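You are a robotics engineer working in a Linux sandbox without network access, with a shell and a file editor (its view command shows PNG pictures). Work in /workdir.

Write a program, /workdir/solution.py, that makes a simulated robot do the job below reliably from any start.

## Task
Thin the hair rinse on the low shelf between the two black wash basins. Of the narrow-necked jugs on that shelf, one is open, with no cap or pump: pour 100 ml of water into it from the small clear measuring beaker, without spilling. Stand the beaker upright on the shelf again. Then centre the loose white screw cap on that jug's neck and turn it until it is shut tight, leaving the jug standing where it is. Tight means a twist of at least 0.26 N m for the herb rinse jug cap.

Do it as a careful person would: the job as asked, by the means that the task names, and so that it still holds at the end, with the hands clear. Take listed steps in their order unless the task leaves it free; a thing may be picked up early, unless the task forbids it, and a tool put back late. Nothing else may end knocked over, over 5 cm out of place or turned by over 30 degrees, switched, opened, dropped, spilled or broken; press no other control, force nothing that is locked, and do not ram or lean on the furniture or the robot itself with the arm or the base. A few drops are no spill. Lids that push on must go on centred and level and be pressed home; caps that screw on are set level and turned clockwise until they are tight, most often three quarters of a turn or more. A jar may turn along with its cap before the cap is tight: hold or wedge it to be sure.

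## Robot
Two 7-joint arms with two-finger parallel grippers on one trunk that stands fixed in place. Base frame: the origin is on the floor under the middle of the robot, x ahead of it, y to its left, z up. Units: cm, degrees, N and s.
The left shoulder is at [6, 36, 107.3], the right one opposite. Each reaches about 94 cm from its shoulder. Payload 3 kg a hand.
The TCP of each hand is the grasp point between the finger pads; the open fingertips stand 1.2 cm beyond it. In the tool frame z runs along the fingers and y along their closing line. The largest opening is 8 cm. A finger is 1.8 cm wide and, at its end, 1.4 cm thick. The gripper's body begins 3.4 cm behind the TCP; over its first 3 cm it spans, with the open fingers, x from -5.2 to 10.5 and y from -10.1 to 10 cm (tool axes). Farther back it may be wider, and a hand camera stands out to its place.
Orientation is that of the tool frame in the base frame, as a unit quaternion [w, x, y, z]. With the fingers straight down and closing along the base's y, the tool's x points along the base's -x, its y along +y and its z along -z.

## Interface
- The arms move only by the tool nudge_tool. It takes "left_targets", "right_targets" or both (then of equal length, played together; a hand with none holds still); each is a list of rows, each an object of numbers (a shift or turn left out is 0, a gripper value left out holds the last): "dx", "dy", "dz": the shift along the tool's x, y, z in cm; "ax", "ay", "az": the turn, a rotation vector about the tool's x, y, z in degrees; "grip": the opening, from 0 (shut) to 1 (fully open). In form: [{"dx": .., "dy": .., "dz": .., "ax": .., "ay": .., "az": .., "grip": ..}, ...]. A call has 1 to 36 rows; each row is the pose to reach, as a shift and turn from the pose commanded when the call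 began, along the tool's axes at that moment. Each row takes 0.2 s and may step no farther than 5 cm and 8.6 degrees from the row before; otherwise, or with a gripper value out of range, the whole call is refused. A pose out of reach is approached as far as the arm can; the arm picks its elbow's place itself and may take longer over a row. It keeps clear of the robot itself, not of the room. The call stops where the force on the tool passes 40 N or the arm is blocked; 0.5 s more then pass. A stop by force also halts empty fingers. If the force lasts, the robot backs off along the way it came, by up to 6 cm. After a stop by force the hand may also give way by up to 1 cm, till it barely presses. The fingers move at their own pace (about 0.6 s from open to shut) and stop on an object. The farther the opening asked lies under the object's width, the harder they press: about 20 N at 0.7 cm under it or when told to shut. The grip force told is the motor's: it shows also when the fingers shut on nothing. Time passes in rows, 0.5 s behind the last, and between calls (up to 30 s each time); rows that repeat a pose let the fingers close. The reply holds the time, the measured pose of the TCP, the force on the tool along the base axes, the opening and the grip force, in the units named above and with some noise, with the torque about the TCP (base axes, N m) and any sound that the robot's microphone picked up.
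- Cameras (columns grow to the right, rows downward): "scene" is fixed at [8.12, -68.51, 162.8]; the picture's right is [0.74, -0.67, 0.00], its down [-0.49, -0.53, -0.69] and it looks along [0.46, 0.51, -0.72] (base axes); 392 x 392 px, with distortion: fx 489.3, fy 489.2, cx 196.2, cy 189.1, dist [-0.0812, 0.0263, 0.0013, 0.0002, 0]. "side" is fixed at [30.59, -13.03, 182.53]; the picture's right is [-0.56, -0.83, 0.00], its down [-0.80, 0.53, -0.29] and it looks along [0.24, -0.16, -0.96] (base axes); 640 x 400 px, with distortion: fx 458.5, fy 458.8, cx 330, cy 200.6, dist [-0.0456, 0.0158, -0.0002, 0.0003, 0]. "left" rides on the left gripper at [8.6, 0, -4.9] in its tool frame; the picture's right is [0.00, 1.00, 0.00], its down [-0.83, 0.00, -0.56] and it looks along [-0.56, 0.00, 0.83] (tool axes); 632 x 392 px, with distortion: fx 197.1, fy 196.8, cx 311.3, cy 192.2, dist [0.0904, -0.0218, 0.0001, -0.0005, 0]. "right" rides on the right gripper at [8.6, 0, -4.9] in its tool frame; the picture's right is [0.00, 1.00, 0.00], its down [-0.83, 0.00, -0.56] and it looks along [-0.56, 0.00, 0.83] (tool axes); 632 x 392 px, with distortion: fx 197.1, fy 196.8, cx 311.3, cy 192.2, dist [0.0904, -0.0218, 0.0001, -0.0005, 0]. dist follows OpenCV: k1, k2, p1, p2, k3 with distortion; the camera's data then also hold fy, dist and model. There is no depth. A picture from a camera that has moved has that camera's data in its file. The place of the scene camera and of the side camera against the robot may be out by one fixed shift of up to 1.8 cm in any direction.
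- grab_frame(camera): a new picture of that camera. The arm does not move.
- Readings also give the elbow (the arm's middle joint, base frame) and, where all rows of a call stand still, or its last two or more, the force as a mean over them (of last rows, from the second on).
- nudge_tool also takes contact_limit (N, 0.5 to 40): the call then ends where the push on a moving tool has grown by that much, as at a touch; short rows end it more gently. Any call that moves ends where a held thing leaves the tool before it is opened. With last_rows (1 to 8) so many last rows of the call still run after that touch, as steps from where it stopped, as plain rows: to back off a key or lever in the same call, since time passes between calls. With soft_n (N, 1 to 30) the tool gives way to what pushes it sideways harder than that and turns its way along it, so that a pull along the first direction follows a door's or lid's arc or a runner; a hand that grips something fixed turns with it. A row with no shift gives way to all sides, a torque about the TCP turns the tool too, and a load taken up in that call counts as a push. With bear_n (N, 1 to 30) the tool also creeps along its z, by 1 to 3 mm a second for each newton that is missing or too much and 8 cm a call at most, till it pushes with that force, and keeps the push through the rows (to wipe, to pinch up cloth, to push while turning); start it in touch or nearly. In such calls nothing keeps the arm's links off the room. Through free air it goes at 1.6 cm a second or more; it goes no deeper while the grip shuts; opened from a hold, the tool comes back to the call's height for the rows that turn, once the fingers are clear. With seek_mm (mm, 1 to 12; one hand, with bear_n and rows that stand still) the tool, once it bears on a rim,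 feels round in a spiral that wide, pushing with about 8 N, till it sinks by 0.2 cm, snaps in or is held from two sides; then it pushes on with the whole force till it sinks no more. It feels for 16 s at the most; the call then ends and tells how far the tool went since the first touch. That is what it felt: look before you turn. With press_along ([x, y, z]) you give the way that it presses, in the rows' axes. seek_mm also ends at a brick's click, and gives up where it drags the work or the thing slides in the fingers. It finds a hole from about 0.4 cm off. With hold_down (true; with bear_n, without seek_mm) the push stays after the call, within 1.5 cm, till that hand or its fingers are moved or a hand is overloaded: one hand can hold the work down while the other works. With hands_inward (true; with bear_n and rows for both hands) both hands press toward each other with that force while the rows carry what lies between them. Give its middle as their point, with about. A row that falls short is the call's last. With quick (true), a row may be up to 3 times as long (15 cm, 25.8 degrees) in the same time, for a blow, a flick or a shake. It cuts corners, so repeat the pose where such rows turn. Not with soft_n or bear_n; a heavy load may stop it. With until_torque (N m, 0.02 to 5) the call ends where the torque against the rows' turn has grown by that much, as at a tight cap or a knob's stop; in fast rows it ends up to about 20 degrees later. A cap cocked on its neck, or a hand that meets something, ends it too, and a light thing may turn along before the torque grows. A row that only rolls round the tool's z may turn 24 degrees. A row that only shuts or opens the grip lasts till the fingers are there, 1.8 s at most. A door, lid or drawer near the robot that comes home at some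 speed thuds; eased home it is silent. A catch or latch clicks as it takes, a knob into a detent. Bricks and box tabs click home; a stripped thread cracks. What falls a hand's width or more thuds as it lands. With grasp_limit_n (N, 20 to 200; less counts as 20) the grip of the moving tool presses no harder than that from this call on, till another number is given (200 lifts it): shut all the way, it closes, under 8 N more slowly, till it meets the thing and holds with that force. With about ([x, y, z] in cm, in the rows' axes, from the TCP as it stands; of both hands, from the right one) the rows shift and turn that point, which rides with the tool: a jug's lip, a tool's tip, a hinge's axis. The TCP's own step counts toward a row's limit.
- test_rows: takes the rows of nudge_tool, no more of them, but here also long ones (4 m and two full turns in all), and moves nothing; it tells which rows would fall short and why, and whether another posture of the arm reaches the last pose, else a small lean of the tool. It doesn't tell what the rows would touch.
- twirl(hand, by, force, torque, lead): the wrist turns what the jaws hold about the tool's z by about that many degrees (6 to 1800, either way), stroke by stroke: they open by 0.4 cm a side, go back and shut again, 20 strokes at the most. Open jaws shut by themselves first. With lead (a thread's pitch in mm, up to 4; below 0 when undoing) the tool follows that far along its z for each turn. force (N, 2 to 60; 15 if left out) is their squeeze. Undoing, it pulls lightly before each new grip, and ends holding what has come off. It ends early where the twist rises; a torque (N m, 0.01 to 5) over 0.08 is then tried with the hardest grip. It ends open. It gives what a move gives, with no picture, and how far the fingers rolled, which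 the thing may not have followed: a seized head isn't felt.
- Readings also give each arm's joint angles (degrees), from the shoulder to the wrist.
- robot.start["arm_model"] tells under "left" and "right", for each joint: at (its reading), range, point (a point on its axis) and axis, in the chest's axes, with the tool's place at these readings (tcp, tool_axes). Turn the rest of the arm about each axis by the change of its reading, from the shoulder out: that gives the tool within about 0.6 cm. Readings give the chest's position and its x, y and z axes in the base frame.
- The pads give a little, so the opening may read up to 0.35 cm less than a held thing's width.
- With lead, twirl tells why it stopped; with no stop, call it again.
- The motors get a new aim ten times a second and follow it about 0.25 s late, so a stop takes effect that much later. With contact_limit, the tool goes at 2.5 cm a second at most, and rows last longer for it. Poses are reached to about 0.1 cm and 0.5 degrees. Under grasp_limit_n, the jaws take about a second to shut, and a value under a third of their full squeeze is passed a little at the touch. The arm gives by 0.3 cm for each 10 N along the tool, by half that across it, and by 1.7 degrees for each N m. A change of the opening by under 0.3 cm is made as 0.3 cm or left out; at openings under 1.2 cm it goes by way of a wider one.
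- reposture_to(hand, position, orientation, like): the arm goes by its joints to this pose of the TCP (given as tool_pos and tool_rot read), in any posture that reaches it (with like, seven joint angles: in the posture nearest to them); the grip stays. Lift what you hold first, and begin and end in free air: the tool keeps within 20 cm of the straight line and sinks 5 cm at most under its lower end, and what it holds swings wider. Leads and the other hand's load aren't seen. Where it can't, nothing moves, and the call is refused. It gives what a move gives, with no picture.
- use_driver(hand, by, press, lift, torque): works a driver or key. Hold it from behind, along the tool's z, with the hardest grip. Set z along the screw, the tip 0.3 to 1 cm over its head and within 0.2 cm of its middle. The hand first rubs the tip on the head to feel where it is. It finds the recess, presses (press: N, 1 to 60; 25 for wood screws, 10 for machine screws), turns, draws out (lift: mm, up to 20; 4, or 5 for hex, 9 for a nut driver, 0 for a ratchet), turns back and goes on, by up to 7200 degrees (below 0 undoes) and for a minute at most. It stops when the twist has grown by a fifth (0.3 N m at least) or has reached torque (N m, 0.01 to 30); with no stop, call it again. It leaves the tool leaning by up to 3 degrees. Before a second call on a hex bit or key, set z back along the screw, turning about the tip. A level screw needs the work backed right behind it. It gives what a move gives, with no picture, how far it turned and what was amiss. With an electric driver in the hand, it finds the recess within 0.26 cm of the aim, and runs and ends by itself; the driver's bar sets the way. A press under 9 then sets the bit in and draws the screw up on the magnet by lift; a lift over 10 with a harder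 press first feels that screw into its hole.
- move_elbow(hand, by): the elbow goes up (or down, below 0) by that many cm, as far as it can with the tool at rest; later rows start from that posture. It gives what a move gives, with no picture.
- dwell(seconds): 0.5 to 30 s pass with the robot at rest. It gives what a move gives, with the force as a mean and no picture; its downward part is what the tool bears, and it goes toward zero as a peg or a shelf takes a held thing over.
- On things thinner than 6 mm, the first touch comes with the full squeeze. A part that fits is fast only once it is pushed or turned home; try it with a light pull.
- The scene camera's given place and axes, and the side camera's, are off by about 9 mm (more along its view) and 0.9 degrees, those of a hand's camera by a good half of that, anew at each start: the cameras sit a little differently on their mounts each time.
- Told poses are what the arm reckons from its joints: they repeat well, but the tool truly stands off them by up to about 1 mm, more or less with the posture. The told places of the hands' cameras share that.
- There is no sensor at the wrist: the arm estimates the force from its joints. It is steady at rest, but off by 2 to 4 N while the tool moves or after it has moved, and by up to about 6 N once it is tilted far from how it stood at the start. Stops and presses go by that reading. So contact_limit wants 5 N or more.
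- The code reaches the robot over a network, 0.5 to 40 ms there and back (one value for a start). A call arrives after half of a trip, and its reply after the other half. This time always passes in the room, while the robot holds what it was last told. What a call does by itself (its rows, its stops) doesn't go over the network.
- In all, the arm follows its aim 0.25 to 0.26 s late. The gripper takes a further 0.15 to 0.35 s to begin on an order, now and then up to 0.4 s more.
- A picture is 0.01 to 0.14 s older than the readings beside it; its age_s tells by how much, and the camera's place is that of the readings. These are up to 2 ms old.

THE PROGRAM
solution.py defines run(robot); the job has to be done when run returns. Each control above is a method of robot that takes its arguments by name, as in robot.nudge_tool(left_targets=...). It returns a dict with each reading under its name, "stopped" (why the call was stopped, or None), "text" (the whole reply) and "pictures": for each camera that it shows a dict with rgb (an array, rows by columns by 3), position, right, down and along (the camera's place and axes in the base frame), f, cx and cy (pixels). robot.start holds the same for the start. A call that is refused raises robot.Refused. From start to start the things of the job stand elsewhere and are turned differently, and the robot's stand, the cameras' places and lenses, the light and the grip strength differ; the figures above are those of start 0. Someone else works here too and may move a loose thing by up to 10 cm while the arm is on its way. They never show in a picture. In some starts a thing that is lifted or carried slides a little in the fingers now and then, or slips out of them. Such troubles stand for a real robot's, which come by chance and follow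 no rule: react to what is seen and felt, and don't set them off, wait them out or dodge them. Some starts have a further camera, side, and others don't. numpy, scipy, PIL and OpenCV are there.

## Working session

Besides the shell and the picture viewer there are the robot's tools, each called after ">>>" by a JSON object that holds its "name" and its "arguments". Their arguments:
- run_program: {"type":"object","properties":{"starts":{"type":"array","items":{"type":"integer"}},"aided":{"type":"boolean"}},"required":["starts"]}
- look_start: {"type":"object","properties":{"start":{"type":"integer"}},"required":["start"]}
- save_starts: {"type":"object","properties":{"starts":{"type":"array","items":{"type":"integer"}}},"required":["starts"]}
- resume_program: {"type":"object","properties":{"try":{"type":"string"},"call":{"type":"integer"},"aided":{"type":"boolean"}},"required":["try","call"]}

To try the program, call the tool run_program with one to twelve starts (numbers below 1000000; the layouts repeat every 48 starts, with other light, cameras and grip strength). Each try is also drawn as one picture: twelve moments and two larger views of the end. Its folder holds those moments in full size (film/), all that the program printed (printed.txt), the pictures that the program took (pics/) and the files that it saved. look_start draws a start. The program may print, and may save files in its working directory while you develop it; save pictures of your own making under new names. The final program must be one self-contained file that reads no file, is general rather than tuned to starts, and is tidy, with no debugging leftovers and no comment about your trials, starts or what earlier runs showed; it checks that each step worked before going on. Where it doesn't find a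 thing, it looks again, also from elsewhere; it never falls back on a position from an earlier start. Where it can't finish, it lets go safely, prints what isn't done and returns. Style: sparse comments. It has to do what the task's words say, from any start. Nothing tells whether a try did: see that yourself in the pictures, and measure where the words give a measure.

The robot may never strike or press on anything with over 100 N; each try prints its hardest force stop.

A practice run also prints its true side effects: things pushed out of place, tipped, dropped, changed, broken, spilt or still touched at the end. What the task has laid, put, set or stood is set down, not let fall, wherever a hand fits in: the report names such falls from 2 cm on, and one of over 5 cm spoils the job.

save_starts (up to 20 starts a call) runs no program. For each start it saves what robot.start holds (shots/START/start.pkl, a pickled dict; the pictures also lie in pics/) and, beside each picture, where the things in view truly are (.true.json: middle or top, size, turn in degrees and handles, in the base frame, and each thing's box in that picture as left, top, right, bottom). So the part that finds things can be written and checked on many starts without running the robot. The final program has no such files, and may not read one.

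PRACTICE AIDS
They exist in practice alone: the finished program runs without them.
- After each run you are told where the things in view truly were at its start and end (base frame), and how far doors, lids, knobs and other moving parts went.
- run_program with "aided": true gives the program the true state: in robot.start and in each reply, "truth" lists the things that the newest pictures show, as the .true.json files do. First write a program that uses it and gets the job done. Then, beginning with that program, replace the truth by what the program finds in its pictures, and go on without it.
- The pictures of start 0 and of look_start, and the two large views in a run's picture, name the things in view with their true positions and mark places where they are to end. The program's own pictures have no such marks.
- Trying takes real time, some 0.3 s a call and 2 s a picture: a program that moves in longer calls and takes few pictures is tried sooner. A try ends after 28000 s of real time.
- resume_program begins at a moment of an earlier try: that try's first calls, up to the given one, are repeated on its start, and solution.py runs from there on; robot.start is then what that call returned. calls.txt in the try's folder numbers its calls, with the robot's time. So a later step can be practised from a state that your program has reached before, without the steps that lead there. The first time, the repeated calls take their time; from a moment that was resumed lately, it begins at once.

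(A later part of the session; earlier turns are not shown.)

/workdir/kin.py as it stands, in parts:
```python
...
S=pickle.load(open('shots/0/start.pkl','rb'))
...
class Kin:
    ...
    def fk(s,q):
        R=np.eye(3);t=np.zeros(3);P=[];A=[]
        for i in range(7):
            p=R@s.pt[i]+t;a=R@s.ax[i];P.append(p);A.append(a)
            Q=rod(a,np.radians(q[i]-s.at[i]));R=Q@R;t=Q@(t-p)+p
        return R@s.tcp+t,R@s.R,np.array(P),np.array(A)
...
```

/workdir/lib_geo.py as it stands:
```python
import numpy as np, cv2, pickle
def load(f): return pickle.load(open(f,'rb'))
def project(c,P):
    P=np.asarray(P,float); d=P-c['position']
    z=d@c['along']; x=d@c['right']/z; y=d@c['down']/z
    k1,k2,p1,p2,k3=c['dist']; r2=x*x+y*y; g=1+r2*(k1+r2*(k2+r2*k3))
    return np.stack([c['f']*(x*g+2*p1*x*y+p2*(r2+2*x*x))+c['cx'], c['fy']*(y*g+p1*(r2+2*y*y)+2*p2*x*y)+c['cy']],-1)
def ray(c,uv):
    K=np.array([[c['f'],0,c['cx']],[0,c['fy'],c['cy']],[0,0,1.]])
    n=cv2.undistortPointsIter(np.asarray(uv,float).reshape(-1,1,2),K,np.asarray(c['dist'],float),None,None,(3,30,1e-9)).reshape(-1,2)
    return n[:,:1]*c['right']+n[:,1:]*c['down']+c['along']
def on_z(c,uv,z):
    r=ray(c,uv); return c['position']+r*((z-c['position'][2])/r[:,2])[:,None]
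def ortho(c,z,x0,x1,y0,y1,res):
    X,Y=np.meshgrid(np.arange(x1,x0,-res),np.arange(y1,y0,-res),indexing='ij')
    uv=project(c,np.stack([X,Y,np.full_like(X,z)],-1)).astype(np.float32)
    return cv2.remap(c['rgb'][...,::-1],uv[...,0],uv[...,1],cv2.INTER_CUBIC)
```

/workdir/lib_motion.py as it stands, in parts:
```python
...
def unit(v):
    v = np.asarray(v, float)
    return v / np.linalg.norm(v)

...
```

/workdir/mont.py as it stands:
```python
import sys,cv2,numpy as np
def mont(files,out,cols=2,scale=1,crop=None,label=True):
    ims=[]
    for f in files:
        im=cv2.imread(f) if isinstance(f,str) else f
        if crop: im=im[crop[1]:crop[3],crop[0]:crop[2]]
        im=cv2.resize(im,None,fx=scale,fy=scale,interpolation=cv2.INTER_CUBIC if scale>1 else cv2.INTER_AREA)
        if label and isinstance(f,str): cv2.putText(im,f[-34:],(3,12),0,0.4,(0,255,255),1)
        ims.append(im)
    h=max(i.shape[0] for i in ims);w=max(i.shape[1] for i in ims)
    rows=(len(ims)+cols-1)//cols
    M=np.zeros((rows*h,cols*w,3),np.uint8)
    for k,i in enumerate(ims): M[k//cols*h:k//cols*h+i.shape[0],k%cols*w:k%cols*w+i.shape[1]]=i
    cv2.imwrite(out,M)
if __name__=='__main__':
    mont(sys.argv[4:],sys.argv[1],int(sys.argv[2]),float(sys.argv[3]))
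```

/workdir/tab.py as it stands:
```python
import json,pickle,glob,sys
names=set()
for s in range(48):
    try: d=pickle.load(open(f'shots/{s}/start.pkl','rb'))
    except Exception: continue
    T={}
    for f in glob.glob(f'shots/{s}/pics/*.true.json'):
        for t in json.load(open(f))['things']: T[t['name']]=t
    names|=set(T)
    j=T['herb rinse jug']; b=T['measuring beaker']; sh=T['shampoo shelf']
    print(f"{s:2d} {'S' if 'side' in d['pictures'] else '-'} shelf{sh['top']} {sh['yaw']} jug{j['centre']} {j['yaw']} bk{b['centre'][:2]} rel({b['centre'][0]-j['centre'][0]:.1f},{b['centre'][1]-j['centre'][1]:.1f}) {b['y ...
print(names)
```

View /workdir/v/a.png

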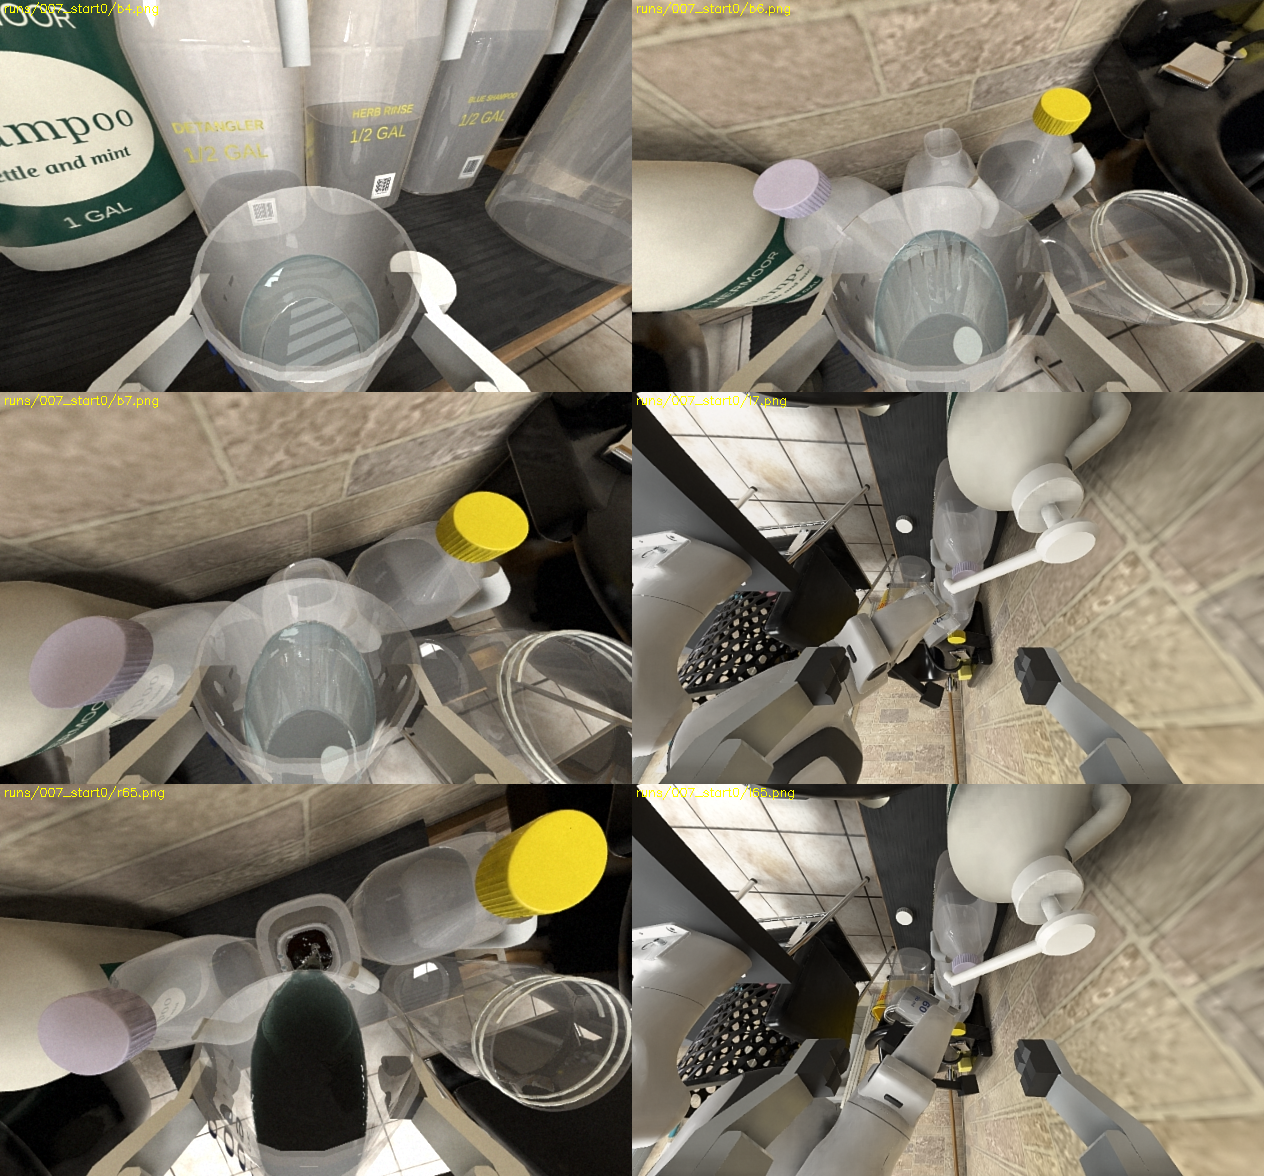

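View /workdir/runs/007_start0/film.png

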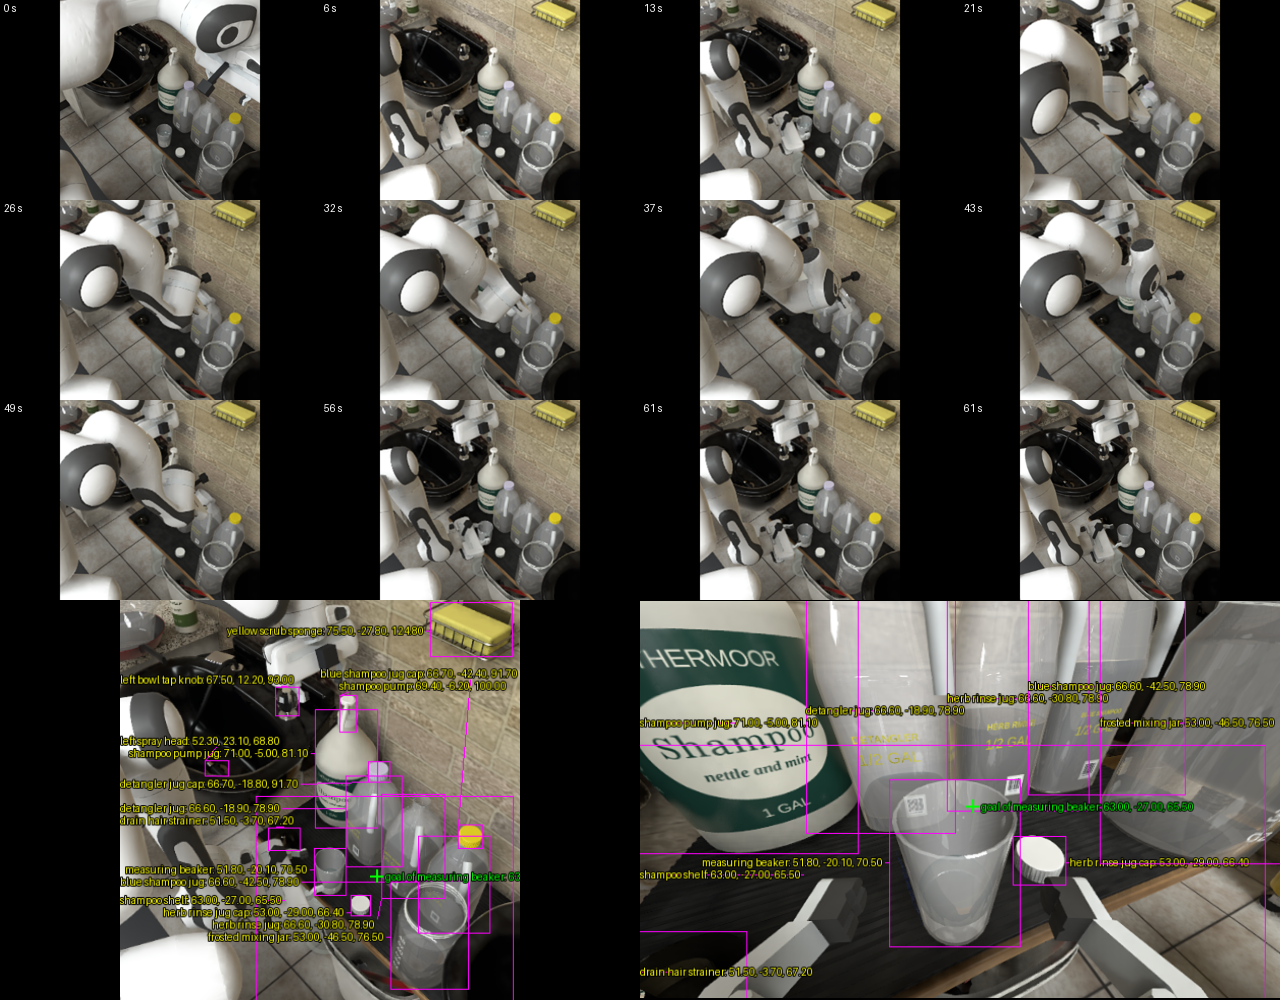

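```bash
cd /workdir; cat > t6.py <<'EOF'
import numpy as np, cv2, pickle, glob, json, sys
from lib_geo import *
from mont import mont
def truth(s):
    T={}
    for f in glob.glob(f'shots/{s}/pics/*.true.json'):
        for t in json.load(open(f))['things']: T[t['name']]=t
    return T
def disc(r):
    n=int(np.ceil(r)); y,x=np.mgrid[-n:n+1,-n:n+1]; return np.clip(r+.5-np.hypot(x,y),0,1).astype(np.float32)
def spots(img,r):
    a=disc(r*.85); b=disc(r*2.0); c=disc(r*1.4)
    f=lambda k: cv2.filter2D(img,-1,k)
    return f(a)/a.sum()-(f(b)-f(c))/(b.sum()-c.sum())
res=.25
xs=np.arange(35,100,res); ys=np.arange(-70,10,res)
X,Y=np.meshgrid(xs,ys,indexing='ij'); P=np.stack([X,Y,np.full_like(X,92.2)],-1)
for s in range(48):
    d=pickle.load(open(f'shots/{s}/start.pkl','rb')); J=np.array(truth(s)['herb rinse jug']['centre'][:2]); out=[]
    for cam in ('right','left','scene'):
        c=d['pictures'][cam]; uv=project(c,P).astype(np.float32)
        dd=P-c['position']; ok=(dd@c['along'])>0.45*np.linalg.norm(dd,axis=-1)
        im=cv2.remap(c['rgb'].astype(np.float32),uv[...,0],uv[...,1],cv2.INTER_LINEAR)*ok[...,None]
        R,G,B=im.transpose(2,0,1); S=R+G+B+90
        ye=spots((np.minimum(R,G)-B)/S,2.1/res); li=spots((B+.3*R-1.3*G)/S,2.1/res)
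        k=np.ones((7,7),np.uint8); ye=cv2.dilate(ye,k); li=cv2.dilate(li,k); n=int(11.8/res)
        sc=np.minimum(np.roll(ye,n,1)/.25,np.roll(li,-n,1)/.05); sc=cv2.GaussianBlur(sc,(0,0),2)
        i,j=np.unravel_index(sc.argmax(),sc.shape); m=sc.copy(); m[max(0,i-16):i+16,max(0,j-16):j+16]=0
        out.append(f'{cam} {xs[i]-J[0]:5.1f} {ys[j]-J[1]:5.1f} s{sc.max():.2f}/{m.max():.2f} y{ye[i,j-n]:.2f} l{li[i,min(j+n,len(ys)-1)]:.3f}')
    print(s,' | '.join(out))
EOF
python t6.py
```

```text
0 right   0.7   0.8 s0.81/0.12 y0.26 l0.040 | left  -0.6  -0.4 s0.76/0.16 y0.22 l0.038 | scene  -0.1  -2.4 s0.88/0.12 y0.24 l0.044
1 right  -0.6  -0.2 s0.88/0.17 y0.26 l0.044 | left   0.1   1.1 s0.82/0.15 y0.25 l0.041 | scene  -3.4  -2.2 s0.94/0.18 y0.25 l0.048
2 right  -1.9  -1.0 s0.62/0.23 y0.21 l0.032 | left  -0.7   1.8 s0.85/0.17 y0.21 l0.044 | scene -28.4  -9.2 s0.69/0.55 y0.17 l0.061
3 right  -1.1  -0.7 s0.88/0.14 y0.26 l0.044 | left   0.4   0.3 s0.85/0.14 y0.22 l0.043 | scene   0.2   1.8 s0.82/0.18 y0.24 l0.041
4 right   0.1   0.2 s0.82/0.27 y0.21 l0.041 | left  -1.7   1.5 s0.78/0.14 y0.20 l0.046 | scene -37.4  -8.0 s0.73/0.71 y0.19 l0.037
5 right  -1.7  -1.5 s0.68/0.18 y0.21 l0.034 | left   1.0  -0.7 s0.75/0.19 y0.19 l0.043 | scene   0.8   3.3 s0.14/0.10 y0.04 l0.025
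6 right  -0.2  -1.2 s0.72/0.36 y0.22 l0.036 | left  -1.2   0.8 s0.88/0.22 y0.22 l0.044 | scene   0.1   0.6 s0.91/0.11 y0.26 l0.046
7 right  -0.8  -0.7 s0.88/0.18 y0.26 l0.044 | left   0.2  -0.2 s0.79/0.15 y0.22 l0.040 | scene   0.5   0.6 s0.83/0.19 y0.22 l0.042
8 right  -0.4   0.3 s0.88/0.12 y0.24 l0.044 | left  -0.4   0.1 s0.79/0.15 y0.22 l0.039 | scene  -0.9   1.3 s0.60/0.23 y0.19 l0.030
9 right  -1.1  -0.2 s0.68/0.16 y0.21 l0.034 | left   0.2  -0.4 s0.47/0.18 y0.20 l0.024 | scene   0.9   2.8 s0.87/0.09 y0.23 l0.044
10 right  -0.3   0.3 s0.86/0.17 y0.22 l0.043 | left   0.2  -0.2 s0.83/0.17 y0.21 l0.042 | scene  -0.3  -1.7 s0.85/0.09 y0.24 l0.043
11 right  -0.4  -0.2 s0.85/0.16 y0.22 l0.043 | left   0.1   0.6 s0.82/0.13 y0.21 l0.041 | scene -33.7  -9.2 s0.69/0.57 y0.18 l0.045
12 right  -0.9  -1.2 s0.52/0.37 y0.23 l0.026 | left  -1.2   1.8 s0.86/0.13 y0.22 l0.044 | scene   0.6  -2.9 s0.84/0.20 y0.23 l0.042
13 right   0.3   0.1 s0.92/0.16 y0.24 l0.046 | left  -0.7   1.6 s0.81/0.09 y0.20 l0.045 | scene   1.1  -2.4 s0.77/0.14 y0.25 l0.039
14 right  -1.9  -0.7 s0.60/0.35 y0.20 l0.030 | left  -0.2  -0.2 s0.78/0.27 y0.19 l0.046 | scene  -0.4  -2.7 s0.83/0.10 y0.21 l0.041
15 right  -1.4  -0.7 s0.83/0.25 y0.23 l0.042 | left  -1.2   0.3 s0.80/0.18 y0.20 l0.044 | scene  -0.4   2.6 s0.60/0.25 y0.21 l0.030
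16 right  -2.2   0.3 s0.85/0.13 y0.23 l0.043 | left   0.3   0.5 s0.81/0.11 y0.22 l0.041 | scene  -1.2   0.3 s0.86/0.30 y0.22 l0.045
17 right   0.1   0.0 s0.83/0.39 y0.22 l0.042 | left   0.3   0.3 s0.72/0.14 y0.21 l0.036 | scene  -2.9  -2.7 s0.88/0.13 y0.27 l0.044
18 right  -0.9  -1.4 s0.35/0.20 y0.22 l0.018 | left  -0.4   1.1 s0.79/0.19 y0.22 l0.040 | scene   3.3   0.3 s0.19/0.10 y0.13 l0.010
19 right   0.8   0.1 s0.82/0.19 y0.24 l0.041 | left   0.8  -0.7 s0.78/0.15 y0.20 l0.040 | scene  -2.2  -2.9 s0.84/0.10 y0.23 l0.042
20 right  -0.2  -0.2 s0.80/0.10 y0.25 l0.040 | left   0.6   0.1 s0.68/0.15 y0.21 l0.034 | scene  -0.7   0.3 s0.91/0.13 y0.24 l0.046
21 right  -0.9   0.6 s0.89/0.14 y0.23 l0.045 | left  -1.2  -0.4 s0.75/0.11 y0.19 l0.040 | scene  -3.2  -1.9 s0.87/0.34 y0.22 l0.044
22 right   0.8   0.6 s0.87/0.22 y0.23 l0.044 | left  -1.0   1.3 s0.73/0.13 y0.22 l0.037 | scene  -2.8  -0.7 s0.84/0.20 y0.24 l0.042
23 right   0.0   0.6 s0.81/0.11 y0.23 l0.041 | left   0.2   0.8 s0.81/0.18 y0.22 l0.041 | scene   1.0  -2.7 s0.95/0.11 y0.26 l0.048
24 right  -2.4  -0.4 s0.46/0.21 y0.21 l0.023 | left  -3.2 -26.4 s0.28/0.22 y0.07 l0.064 | scene  -3.2  -6.2 s0.34/0.20 y0.18 l0.017
25 right   1.1   1.1 s0.80/0.15 y0.24 l0.040 | left  -0.2   1.6 s0.81/0.15 y0.21 l0.041 | scene  -0.2  -1.9 s0.98/0.10 y0.29 l0.049
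26 right  -1.7  -0.2 s0.85/0.44 y0.22 l0.043 | left  -0.9  -0.2 s0.86/0.12 y0.23 l0.043 | scene  -3.9  -2.9 s0.79/0.13 y0.23 l0.039
27 right   0.6   0.5 s0.85/0.15 y0.23 l0.043 | left   0.1  -0.5 s0.83/0.19 y0.21 l0.043 | scene   1.1  -2.7 s0.87/0.14 y0.24 l0.044
28 right  -0.7   0.1 s0.88/0.21 y0.23 l0.044 | left   0.3   0.1 s0.85/0.12 y0.22 l0.043 | scene  -0.4   2.3 s0.88/0.09 y0.26 l0.044
29 right  -0.9   0.3 s0.87/0.16 y0.23 l0.043 | left  -0.4   1.6 s0.75/0.13 y0.23 l0.037 | scene   1.6  -1.4 s0.79/0.09 y0.25 l0.040
30 right  -1.2  -0.7 s0.92/0.17 y0.25 l0.046 | left   0.1   0.8 s0.83/0.11 y0.21 l0.046 | scene  -0.7   2.1 s0.74/0.10 y0.24 l0.037
31 right   1.1   0.3 s0.86/0.14 y0.25 l0.043 | left   0.3  -0.2 s0.82/0.13 y0.22 l0.041 | scene   0.6   1.3 s0.87/0.08 y0.26 l0.044
32 right  -0.2   0.9 s0.78/0.10 y0.25 l0.039 | left   0.8  -0.1 s0.70/0.18 y0.21 l0.035 | scene  -7.7  -1.1 s0.88/0.19 y0.22 l0.046
33 right  -3.4  -0.9 s0.16/0.15 y0.11 l0.009 | left   0.1   0.6 s0.79/0.15 y0.22 l0.039 | scene -33.2 -18.2 s0.17/0.08 y0.05 l0.011
34 right   0.3   0.1 s0.88/0.17 y0.24 l0.044 | left  -0.2   0.8 s0.82/0.15 y0.23 l0.041 | scene  -4.7  -3.2 s0.85/0.21 y0.22 l0.044
35 right  -0.9  -0.9 s0.40/0.21 y0.21 l0.020 | left  -1.4   1.1 s0.71/0.38 y0.20 l0.035 | scene   0.6   1.3 s0.83/0.11 y0.24 l0.042
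36 right  -1.4   0.1 s0.91/0.16 y0.24 l0.047 | left  -0.2   1.3 s0.87/0.15 y0.23 l0.044 | scene   1.3   1.6 s0.76/0.13 y0.21 l0.038
37 right  -0.4   0.2 s0.89/0.16 y0.25 l0.045 | left   0.6  -0.1 s0.80/0.17 y0.23 l0.040 | scene  -0.4   0.2 s0.95/0.09 y0.27 l0.048
38 right  -2.7  -0.4 s0.78/0.13 y0.24 l0.041 | left   0.6   0.8 s0.90/0.11 y0.23 l0.046 | scene  -1.2  -1.4 s0.39/0.13 y0.23 l0.019
39 right   0.6   0.6 s0.97/0.19 y0.27 l0.048 | left  -0.4   0.3 s0.89/0.11 y0.22 l0.046 | scene  -5.4  -2.4 s0.87/0.16 y0.26 l0.044
40 right  -2.2   1.1 s0.20/0.14 y0.21 l0.010 | left  -0.9   0.6 s0.79/0.37 y0.20 l0.046 | scene  -2.2   1.6 s0.67/0.59 y0.19 l0.033
41 right  -0.9  -0.2 s0.92/0.20 y0.26 l0.046 | left  -0.4   0.8 s0.84/0.10 y0.21 l0.042 | scene  -1.7  -1.4 s0.90/0.11 y0.24 l0.045
42 right  -0.9   0.8 s0.90/0.16 y0.24 l0.045 | left   0.6  -0.4 s0.80/0.12 y0.21 l0.040 | scene  -2.4  -3.7 s0.74/0.32 y0.22 l0.037
43 right  -0.4   0.1 s0.85/0.12 y0.26 l0.043 | left   1.1   0.9 s0.80/0.14 y0.22 l0.040 | scene   0.1   1.1 s0.86/0.20 y0.26 l0.043
44 right   0.0   0.6 s0.78/0.12 y0.23 l0.039 | left   0.8   0.1 s0.75/0.21 y0.21 l0.038 | scene  -1.2   1.3 s0.90/0.15 y0.24 l0.045
45 right   0.3   0.3 s0.84/0.16 y0.23 l0.042 | left  -1.2   1.3 s0.78/0.17 y0.20 l0.042 | scene   1.3  -2.0 s0.80/0.11 y0.22 l0.040
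46 right -41.4 -25.2 s0.18/0.16 y0.05 l0.012 | left  -2.4   2.1 s0.62/0.29 y0.18 l0.031 | scene  -0.9   1.3 s0.77/0.18 y0.24 l0.038
47 right   0.0  -0.4 s0.64/0.16 y0.22 l0.032 | left  -0.2   0.1 s0.68/0.15 y0.19 l0.034 | scene  -1.8  -2.2 s0.90/0.14 y0.26 l0.045
```

```bash
cd /workdir; python -c "
from mont import mont
d='runs/008_start4/'
mont([d+n+'.png' for n in ['c0','c1','c3','c4','c5','c8']],'v/a.png',2)
"; cat runs/008_start4/printed.txt | tail -22 | cut -c1-260
```

```text
    ['left_mean force: [-0.86, -0.68, 0.16]', 'right_mean force: [0.08, 1.92, 1.47]']
s7 t 28.1 [64.5, -33.47, 104.34] [0.6, 7.8, 1.9, 112.9, -0.1, 59.1, 47.6] F [-1.0, 0.0, 1.7] M [-0.15, -0.36, -0.02] w 8.0 0.0
    ['left_mean force: [-0.76, -0.52, 0.14]', 'right_mean force: [-0.86, 0.0, 1.66]']
s8 t 31.1 [66.52, -31.47, 99.3] [-1.2, 14.8, 5.8, 111.1, -2.0, 54.5, 5.8] F [0.5, 0.2, 0.6] M [-0.24, -0.08, -0.03] w 8.0 0.1
    ['left_mean force: [-0.57, -0.69, 0.03]', 'right_mean force: [0.41, 0.24, 0.69]']
at t 38.6 [57.97, -28.97, 66.99] [3.2, 45.1, 2.9, 123.7, -10.8, 11.6, 15.9] F [-1.3, -0.8, 1.6] M [-0.03, -0.17, 0.08] w 8.0 0.0
shut t 40.4 [57.97, -29.0, 66.99] [3.2, 45.1, 2.8, 123.7, -10.8, 11.5, 16.0] F [-1.4, -1.0, 2.0] M [0.0, -0.18, 0.07] w 4.13 30.6
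    ['left_mean force: [-0.3, -0.95, -0.57]', 'right_mean force: [-1.33, -0.93, 1.99]']
    truth [([72.4, -31.5, 78.9], 0, -94.0), ([57.9, -28.0, 95.5], 0, -90.0)]
over t 51.2 [72.55, -31.51, 94.75] [-2.8, 28.1, 7.7, 98.0, -4.5, 54.5, 7.0] F [-0.2, 0.3, 0.5] M [-0.2, -0.17, -0.01] w 4.13 30.7
    truth [([72.4, -31.5, 78.9], 0, -94.0), ([72.6, -31.5, 94.2], 0, -90.0)]
STOP nudge_tool stopped in row 17 (right hand): the force on the tool changed by as much as was asked; the commanded pose now lies on the row's line, as far along as the tool got
on t 55.1 [72.48, -31.43, 92.61] [-2.8, 29.7, 7.6, 98.9, -4.7, 52.0, 6.6] F [0.0, -2.0, 0.5] M [0.12, 0.0, -0.04] w 4.13 31.2
    ["stopped in row 17 (right hand): the force on the tool changed by as much as was asked; the commanded pose now lies on the row's line, as far along as the tool got"]
    truth [([72.4, -31.5, 78.9], 0, -94.0), ([72.5, -31.4, 92.0], 0, -90.0)]
bear t 56.7 [72.46, -31.43, 92.61] [-2.9, 29.5, 7.7, 99.3, -4.6, 51.3, 6.6] F [-1.9, -1.8, 10.0] M [0.01, 0.18, -0.05] w 4.13 30.9
    ['left_mean force: [-2.2, -1.05, -0.46]', 'right_mean force: [-1.84, -1.78, 8.86]']
    truth [([72.4, -31.5, 78.9], 0, -94.0), ([72.5, -31.4, 92.0], 0, -90.0)]
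STOP twirl the twist at the wrist rose to the torque asked for
twirl t 108.2 [72.77, -31.63, 92.33] [-3.6, 30.1, 8.4, 98.9, -5.2, 51.1, -22.2] F [0.5, -1.3, 1.5] M [0.01, -0.1, 0.07] w 6.4 0.0
    ['left_mean force: [-1.48, -0.43, -0.41]', 'right_mean force: [0.64, -0.98, 1.41]', 'fingers rolled: 509.0', 'strokes: 6', 'stopped: the twist at the wrist rose to the torque asked for']
    truth [([72.9, -31.6, 78.9], 0, -16.0), ([72.8, -31.5, 91.7], 0, 81.0)]
```

View /workdir/v/a.png

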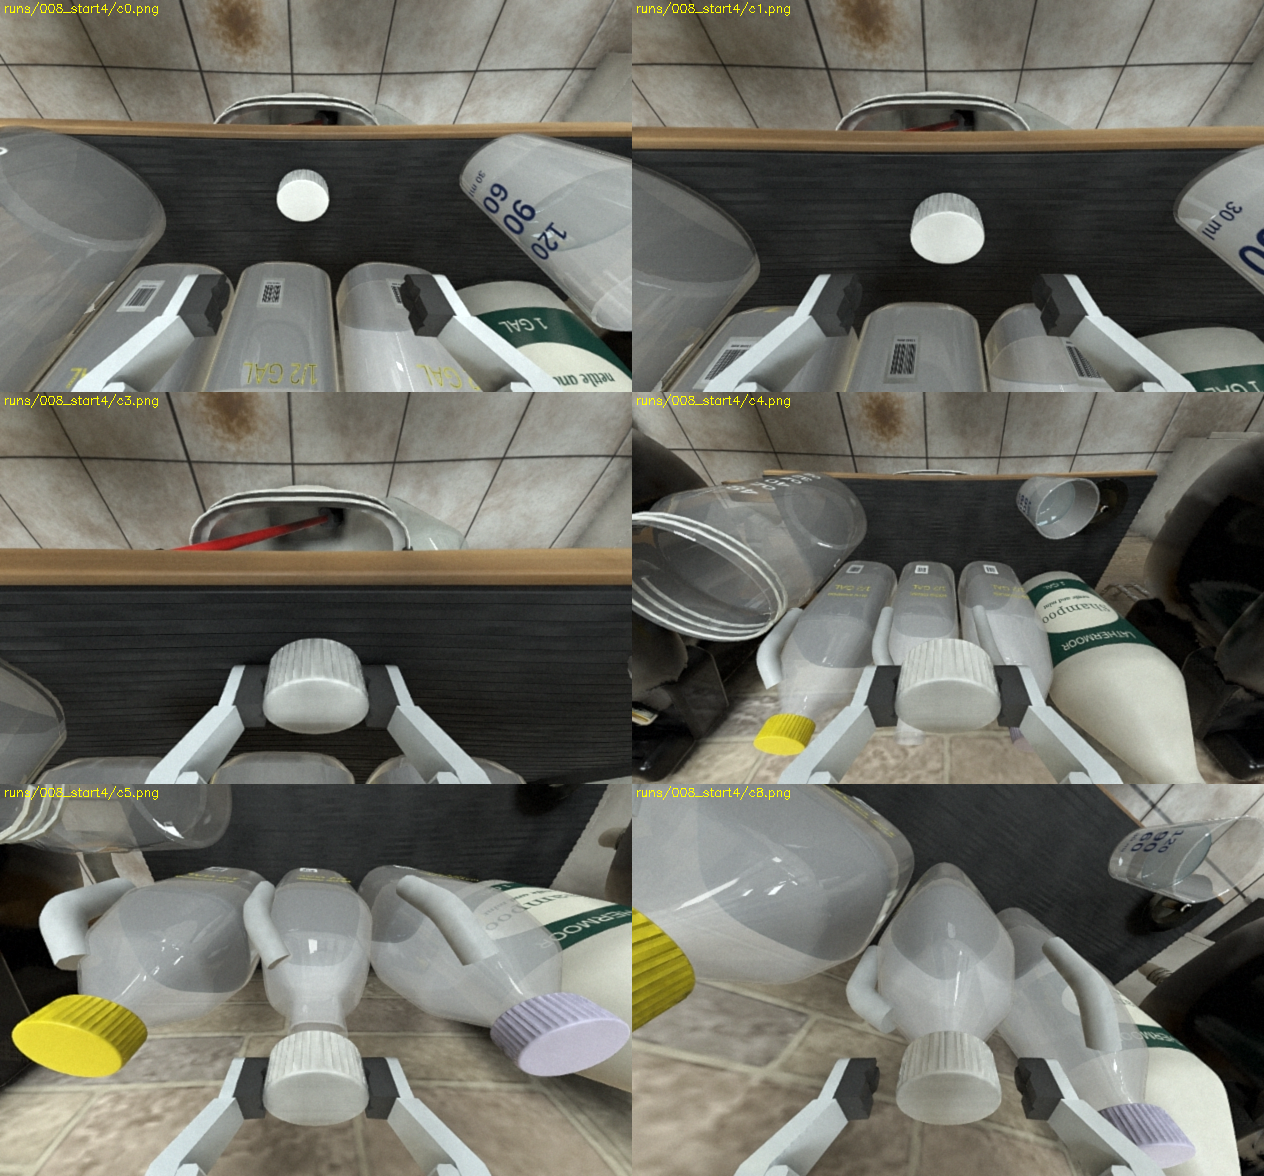

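```bash
cd /workdir; python - <<'EOF'
import pickle,numpy as np
D=[pickle.load(open(f'shots/{s}/start.pkl','rb')) for s in range(48)]
for k in ('left_tool_pos','right_tool_pos','left_tool_rot','right_tool_rot','right_joint angles','chest position'):
    a=np.array([d[k] for d in D]); print(k,a.min(0),a.max(0))
print(D[1]['right_tool_pos'],D[1]['left_tool_pos'],D[8]['right_tool_pos'])
print(D[0].keys()); print({k:(v if k!='rgb' else v.shape) for k,v in D[0]['pictures']['right'].items()}); print(D[0]['arm_model']['right'])
EOF
python tab.py | cut -c1-150 | awk '{print $1,$7,$8,$9,$11,$12,$13}' | head -48 | paste - - 
```

```text
left_tool_pos [ 33.45  -8.79 115.26] [ 60.81   6.46 126.41]
right_tool_pos [ 31.96 -53.58 115.37] [ 51.63 -35.74 125.98]
left_tool_rot [-0.001 -0.001  1.    -0.002] [0.002 0.001 1.    0.002]
right_tool_rot [-0.001 -0.001  1.    -0.001] [0.002 0.004 1.    0.003]
right_joint angles [-26.3 -54.3  -6.1 112.8  -4.5  72.9 -27.8] [  5.2 -16.8  -0.9 147.4  -0.3  94.3   2.6]
chest position [-2.0000e-02 -2.0000e-02  1.0727e+02] [2.0000e-02 2.0000e-02 1.0732e+02]
[35.43, -45.17, 117.32] [47.71, -8.79, 119.3] [36.07, -50.39, 118.1]
dict_keys(['stopped', 'text', 'time_s', 'left_tool_pos', 'left_tool_rot', 'left_ft_force', 'left_moment', 'left_width', 'left_grasp_force', 'left_joint angles', 'left_elbow', 'right_tool_pos', 'right_tool_rot', 'right_ft_force', 'right_moment', 'right_width', 'right_grasp_force', 'right_joint angles', 'right_elbow', 'chest position', 'chest axes', 'pictures', 'arm_model'])
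{'position': array([ 39.58, -46.22, 127.08]), 'right': array([0.0029, 1.    , 0.002 ]), 'down': array([ 0.8258, -0.0035,  0.5639]), 'along': array([ 0.5639, -0.    , -0.8259]), 'f': 197.1, 'cx': 311.3, 'cy': 192.2, 'fy': 196.8, 'dist': array([ 0.0904, -0.0218,  0.0001, -0.0005,  0.    ]), 'model': 'radial', 'age_s': 0.021, 'rgb': (392, 632, 3)}
{'at': [-11.14, -22.63, -2.06, 119.98, -0.61, 82.52, -12.84], 'range': [[-164.0, 164.0], [-99.0, 99.0], [-164.0, 164.0], [6.0, 174.0], [-164.0, 164.0], [-33.0, 179.0], [-209.0, 119.0]], 'point': [[6.0, -36.0, 0.0], [6.0, -36.0, 0.0], [-5.93, -33.65, 29.17], [1.48, -35.41, 32.34], [39.6, -44.29, 35.6], [39.6, -44.29, 35.6], [48.2, -46.24, 24.92]], 'axis': [[0.0, 0.0, 1.0], [0.1933, 0.9811, 0.0], [-0.3776, 0.0744, 0.923], [0.2258, 0.9741, 0.0139], [0.9665, -0.2222, -0.1282], [0.2245, 0.9745, 0.0034], [0.0028, 0.0028, -1.0]], 'slides': [False, False, False, False, False, False, False], 'tcp': [48.23, -46.21, 14.92], 'tool_axes': [[-1.0, 0.0023, -0.0028], [0.0023, 1.0, 0.0028], [0.0028, 0.0028, -1.0]]}
0 jug[66.6, -30.8, 78.9] bk[51.5, -20.0] rel(-15.1,10.8)	1 jug[52.4, -30.8, 78.9] bk[37.9, -13.7] rel(-14.5,17.1)
2 jug[70.9, -35.8, 78.9] bk[56.5, -26.9] rel(-14.4,8.9)	3 jug[66.1, -30.8, 78.9] bk[53.9, -19.0] rel(-12.2,11.8)
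4 jug[72.4, -31.5, 78.9] bk[55.7, -13.7] rel(-16.7,17.8)	5 jug[71.2, -35.8, 78.9] bk[56.8, -24.5] rel(-14.4,11.3)
6 jug[77.4, -30.8, 78.9] bk[62.5, -20.3] rel(-14.9,10.5)	7 jug[66.3, -30.8, 78.9] bk[52.8, -18.6] rel(-13.5,12.2)
8 jug[62.4, -30.8, 78.9] bk[47.7, -19.2] rel(-14.7,11.6)	9 jug[66.1, -30.8, 78.9] bk[53.2, -15.2] rel(-12.9,15.6)
10 jug[76.1, -30.8, 78.9] bk[60.9, -13.9] rel(-15.2,16.9)	11 jug[72.4, -30.8, 78.9] bk[56.6, -21.5] rel(-15.8,9.3)
12 jug[72.4, -30.8, 78.9] bk[57.7, -18.5] rel(-14.7,12.3)	13 jug[72.4, -30.8, 78.9] bk[57.3, -12.4] rel(-15.1,18.4)
14 jug[77.4, -30.8, 78.9] bk[62.8, -19.2] rel(-14.6,11.6)	15 jug[77.4, -30.8, 78.9] bk[63.7, -14.0] rel(-13.7,16.8)
16 jug[72.4, -35.8, 78.9] bk[56.7, -25.3] rel(-15.7,10.5)	17 jug[67.4, -35.8, 78.9] bk[52.1, -24.2] rel(-15.3,11.6)
18 jug[72.4, -30.8, 78.9] bk[59.5, -20.2] rel(-12.9,10.6)	19 jug[72.4, -30.8, 78.9] bk[60.3, -16.7] rel(-12.1,14.1)
20 jug[72.4, -30.8, 78.9] bk[58.0, -18.3] rel(-14.4,12.5)	21 jug[77.4, -30.8, 78.9] bk[61.2, -21.4] rel(-16.2,9.4)
22 jug[71.0, -30.8, 78.9] bk[58.5, -14.7] rel(-12.5,16.1)	23 jug[76.0, -30.8, 78.9] bk[62.1, -21.3] rel(-13.9,9.5)
24 jug[77.4, -30.8, 78.9] bk[65.0, -18.5] rel(-12.4,12.3)	25 jug[75.9, -30.8, 78.9] bk[61.5, -19.6] rel(-14.4,11.2)
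26 jug[77.4, -30.8, 78.9] bk[63.2, -14.9] rel(-14.2,15.9)	27 jug[72.4, -35.8, 78.9] bk[59.1, -25.5] rel(-13.3,10.3)
28 jug[72.4, -30.8, 78.9] bk[58.5, -12.9] rel(-13.9,17.9)	29 jug[72.4, -30.8, 78.9] bk[59.7, -20.9] rel(-12.7,9.9)
30 jug[72.4, -30.8, 78.9] bk[56.8, -14.1] rel(-15.6,16.7)	31 jug[72.4, -30.8, 78.9] bk[59.2, -13.6] rel(-13.2,17.2)
32 jug[67.4, -31.6, 78.9] bk[55.4, -15.8] rel(-12.0,15.8)	33 jug[72.4, -30.8, 78.9] bk[57.9, -15.2] rel(-14.5,15.6)
34 jug[72.4, -30.8, 78.9] bk[57.9, -19.6] rel(-14.5,11.2)	35 jug[77.4, -30.8, 78.9] bk[65.2, -18.2] rel(-12.2,12.6)
36 jug[77.4, -30.8, 78.9] bk[64.7, -15.7] rel(-12.7,15.1)	37 jug[67.4, -29.7, 78.9] bk[52.7, -12.7] rel(-14.7,17.0)
38 jug[67.4, -30.8, 78.9] bk[54.8, -18.8] rel(-12.6,12.0)	39 jug[67.4, -30.8, 78.9] bk[54.0, -13.8] rel(-13.4,17.0)
40 jug[72.4, -30.8, 78.9] bk[58.9, -18.7] rel(-13.5,12.1)	41 jug[67.4, -30.8, 78.9] bk[54.8, -15.6] rel(-12.6,15.2)
42 jug[72.4, -30.8, 78.9] bk[58.6, -21.0] rel(-13.8,9.8)	43 jug[72.4, -29.9, 78.9] bk[60.0, -15.4] rel(-12.4,14.5)
44 jug[66.5, -30.8, 78.9] bk[50.9, -21.2] rel(-15.6,9.6)	45 jug[67.4, -35.8, 78.9] bk[55.9, -20.7] rel(-11.5,15.1)
46 jug[77.4, -30.8, 78.9] bk[64.7, -12.7] rel(-12.7,18.1)	47 jug[71.0, -30.8, 78.9] bk[58.1, -18.7] rel(-12.9,12.1)
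```

```bash
cd /workdir; grep -E "^(lift|near|over|tilt71|down)" runs/007_start0/printed.txt | cut -c1-170; sed -n 1,14p runs/007_start0/calls.txt | cut -c1-150
cat > t7.py <<'EOF'
from kin import *
from lib_geo import *
from mont import mont
import cv2
K=Kin('right'); c=S['pictures']['scene']
def spheres(q):
    t,R,P,A=K.fk(q); W=P[5]; E=P[3]; z=R[:,2]; f=unit(P[4]-P[3]); a5=A[4]
    L=[(t-z*d,4.8) for d in (13,17,21,24.5)]+[(W,5.2),(W+A[5]*8,4.8),(W+A[5]*8-a5*8,3.5),(W+A[5]*6-a5*16,4),(W-a5*24,6),(W-a5*31,6),(E,6.5),(E+A[3]*5,6),(E-A[3]*5,6)]
    return L,t,R
ims=[]
import sys
for f,q in (('02_13s',eval(sys.argv[1])),('10_61s',eval(sys.argv[1])),('07_43s',eval(sys.argv[2]))):
    im=cv2.imread(f'runs/007_start0/film/{f}.png'); k=im.shape[1]/392; im=cv2.resize(im,(784,784)); L,t,R=spheres(q)
    for p,r in L:
        uv=project(c,p)*2; cv2.circle(im,tuple(uv.astype(int)),int(2*r*c['f']/((p-c['position'])@c['along'])),(0,0,255),1)
    for x in (-3.2,3.2):
        for zz in (-3.4,-10.4):
            a,b=project(c,[t+R@[x,-10.2,zz],t+R@[x,10.2,zz]])*2; cv2.line(im,tuple(a.astype(int)),tuple(b.astype(int)),(0,255,0))
    ims.append(im)
mont(ims[1:],'v/a.png',2)
EOF
```

```text
lift t 13.0 [51.16, -19.85, 77.99] [62.6, 44.2, -17.4, 138.3, -111.0, 79.2, 5.4] F [-1.2, 1.3, -2.5] M [0.01, -0.19, -0.06] w 6.41 19.4
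near t 17.2 [55.56, -26.6, 96.12] [48.4, -3.4, -32.7, 147.8, -119.7, 37.1, -36.7] F [-2.8, 1.5, -2.8] M [-0.15, -0.23, 0.08] w 6.41 19.8
over t 22.6 [61.35, -28.76, 94.27] [46.7, 9.7, -39.5, 134.3, -117.3, 19.2, -39.0] F [-1.5, 0.6, -2.3] M [-0.1, -0.13, 0.03] w 6.41 20.1
tilt71 t 42.6 [61.85, -28.95, 95.61] [30.4, 6.8, -22.8, 135.0, -16.1, 22.8, -137.8] F [-1.0, 1.5, -2.3] M [-0.21, -0.28, 0.01] w 6.4 19.6
down t 58.0 [51.15, -19.84, 72.04] [63.4, 55.9, -16.8, 130.5, -107.8, 78.6, 9.3] F [-1.6, 1.9, -0.5] M [-0.16, -0.09, -0.03] w 6.15 19.3
1 2.4 s nudge_tool
2 5.5 s reposture_to
3 7.0 s nudge_tool
4 8.5 s nudge_tool
5 10.0 s nudge_tool
6 10.0 s grab_frame
7 13.0 s nudge_tool
8 13.0 s grab_frame
9 15.3 s nudge_tool
10 17.2 s nudge_tool
11 17.2 s grab_frame
12 20.7 s nudge_tool
13 22.6 s nudge_tool
14 22.6 s grab_frame
```

```bash
cd /workdir; python t7.py "[63.4,55.9,-16.8,130.5,-107.8,78.6,9.3]" "[30.4, 6.8, -22.8, 135.0, -16.1, 22.8, -137.8]"; grep -E "^tilt" runs/007_start0/printed.txt | cut -c1-100
```

```text
tilt44 t 25.8 [61.49, -28.75, 94.17] [45.7, 10.5, -40.9, 133.6, -104.4, 13.4, -52.2] F [-1.5, 0.6, -
tilt47 t 27.8 [61.37, -28.77, 94.26] [45.1, 10.2, -41.3, 134.3, -96.1, 11.3, -61.0] F [-2.4, 1.0, -2
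tilt50 t 29.7 [61.36, -28.75, 94.41] [44.1, 9.8, -41.0, 135.2, -85.9, 9.7, -71.5] F [-2.3, 0.1, -2.8
tilt53 t 31.5 [61.48, -28.88, 94.45] [42.4, 9.4, -39.4, 136.3, -74.2, 9.3, -83.6] F [-2.1, 0.9, -3.5
tilt56 t 33.3 [61.46, -28.76, 94.69] [40.5, 8.4, -37.0, 137.3, -64.1, 9.8, -93.7] F [-1.1, 0.0, -2.8
tilt59 t 35.3 [61.6, -28.82, 94.81] [37.5, 7.8, -32.9, 137.8, -49.8, 11.8, -107.0] F [-1.2, 0.5, -2.
tilt62 t 37.0 [61.59, -28.87, 95.01] [35.1, 7.1, -29.9, 138.3, -39.8, 12.8, -116.4] F [-1.6, 0.3, -3
tilt65 t 39.0 [61.72, -28.87, 95.32] [33.2, 6.7, -26.8, 137.3, -30.3, 16.7, -125.4] F [-0.7, 1.7, -2
tilt68 t 40.8 [61.81, -28.89, 95.36] [31.8, 6.8, -24.7, 136.2, -23.0, 19.5, -131.5] F [-2.6, 2.0, -1
tilt71 t 42.6 [61.85, -28.95, 95.61] [30.4, 6.8, -22.8, 135.0, -16.1, 22.8, -137.8] F [-1.0, 1.5, -2
```

View /workdir/v/a.png

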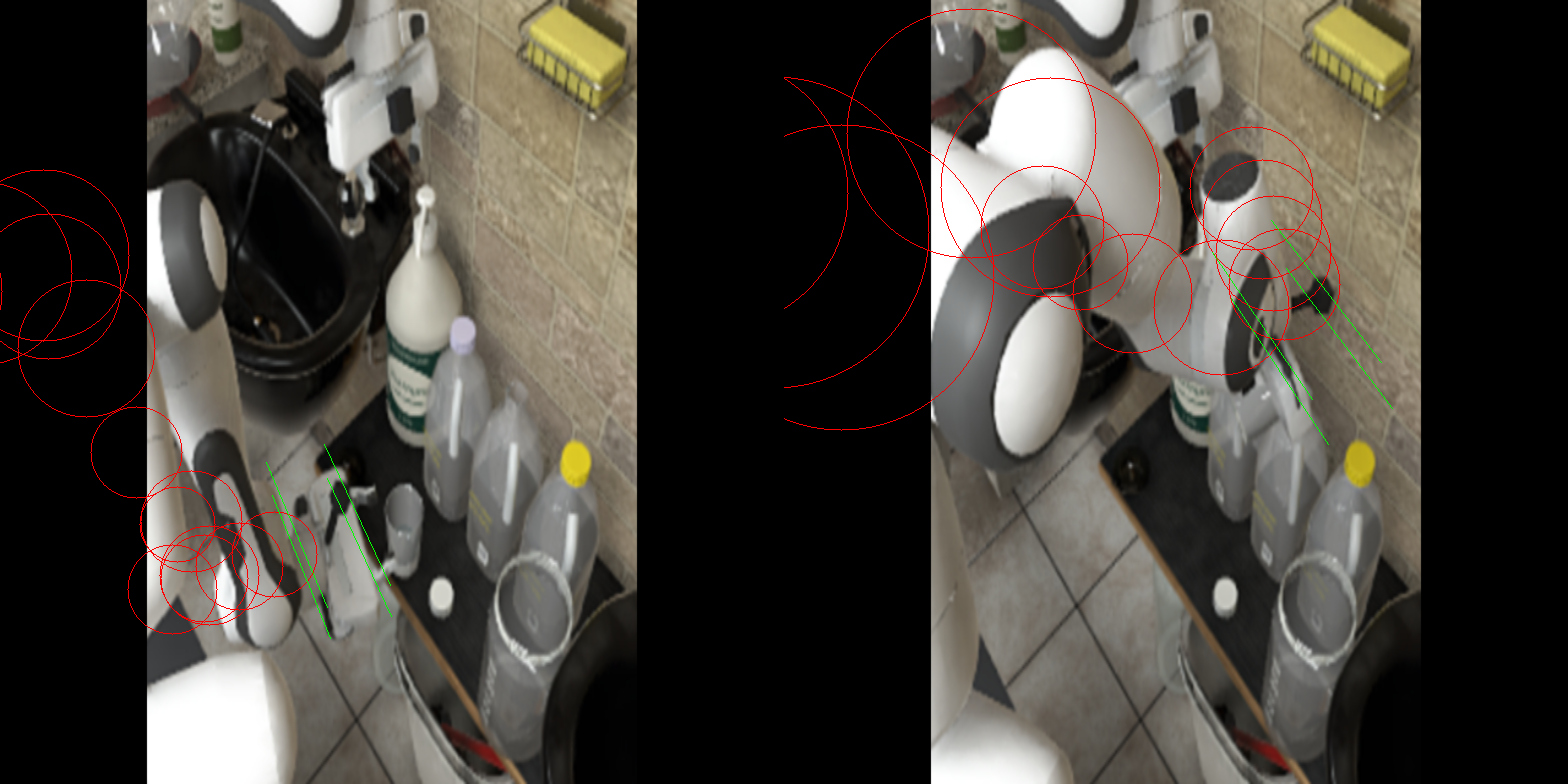

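```bash
cd /workdir; sed -i "s|k=im.shape\[1\]/392; im=cv2.resize(im,(784,784))|o=(im.shape[1]-im.shape[0])//2; im=cv2.resize(im[:,o:o+im.shape[0]],(784,784))|" t7.py; python t7.py "[63.4,55.9,-16.8,130.5,-107.8,78.6,9.3]" "[30.4, 6.8, -22.8, 135.0, -16.1, 22.8, -137.8]"
```

```text
(no output)
```

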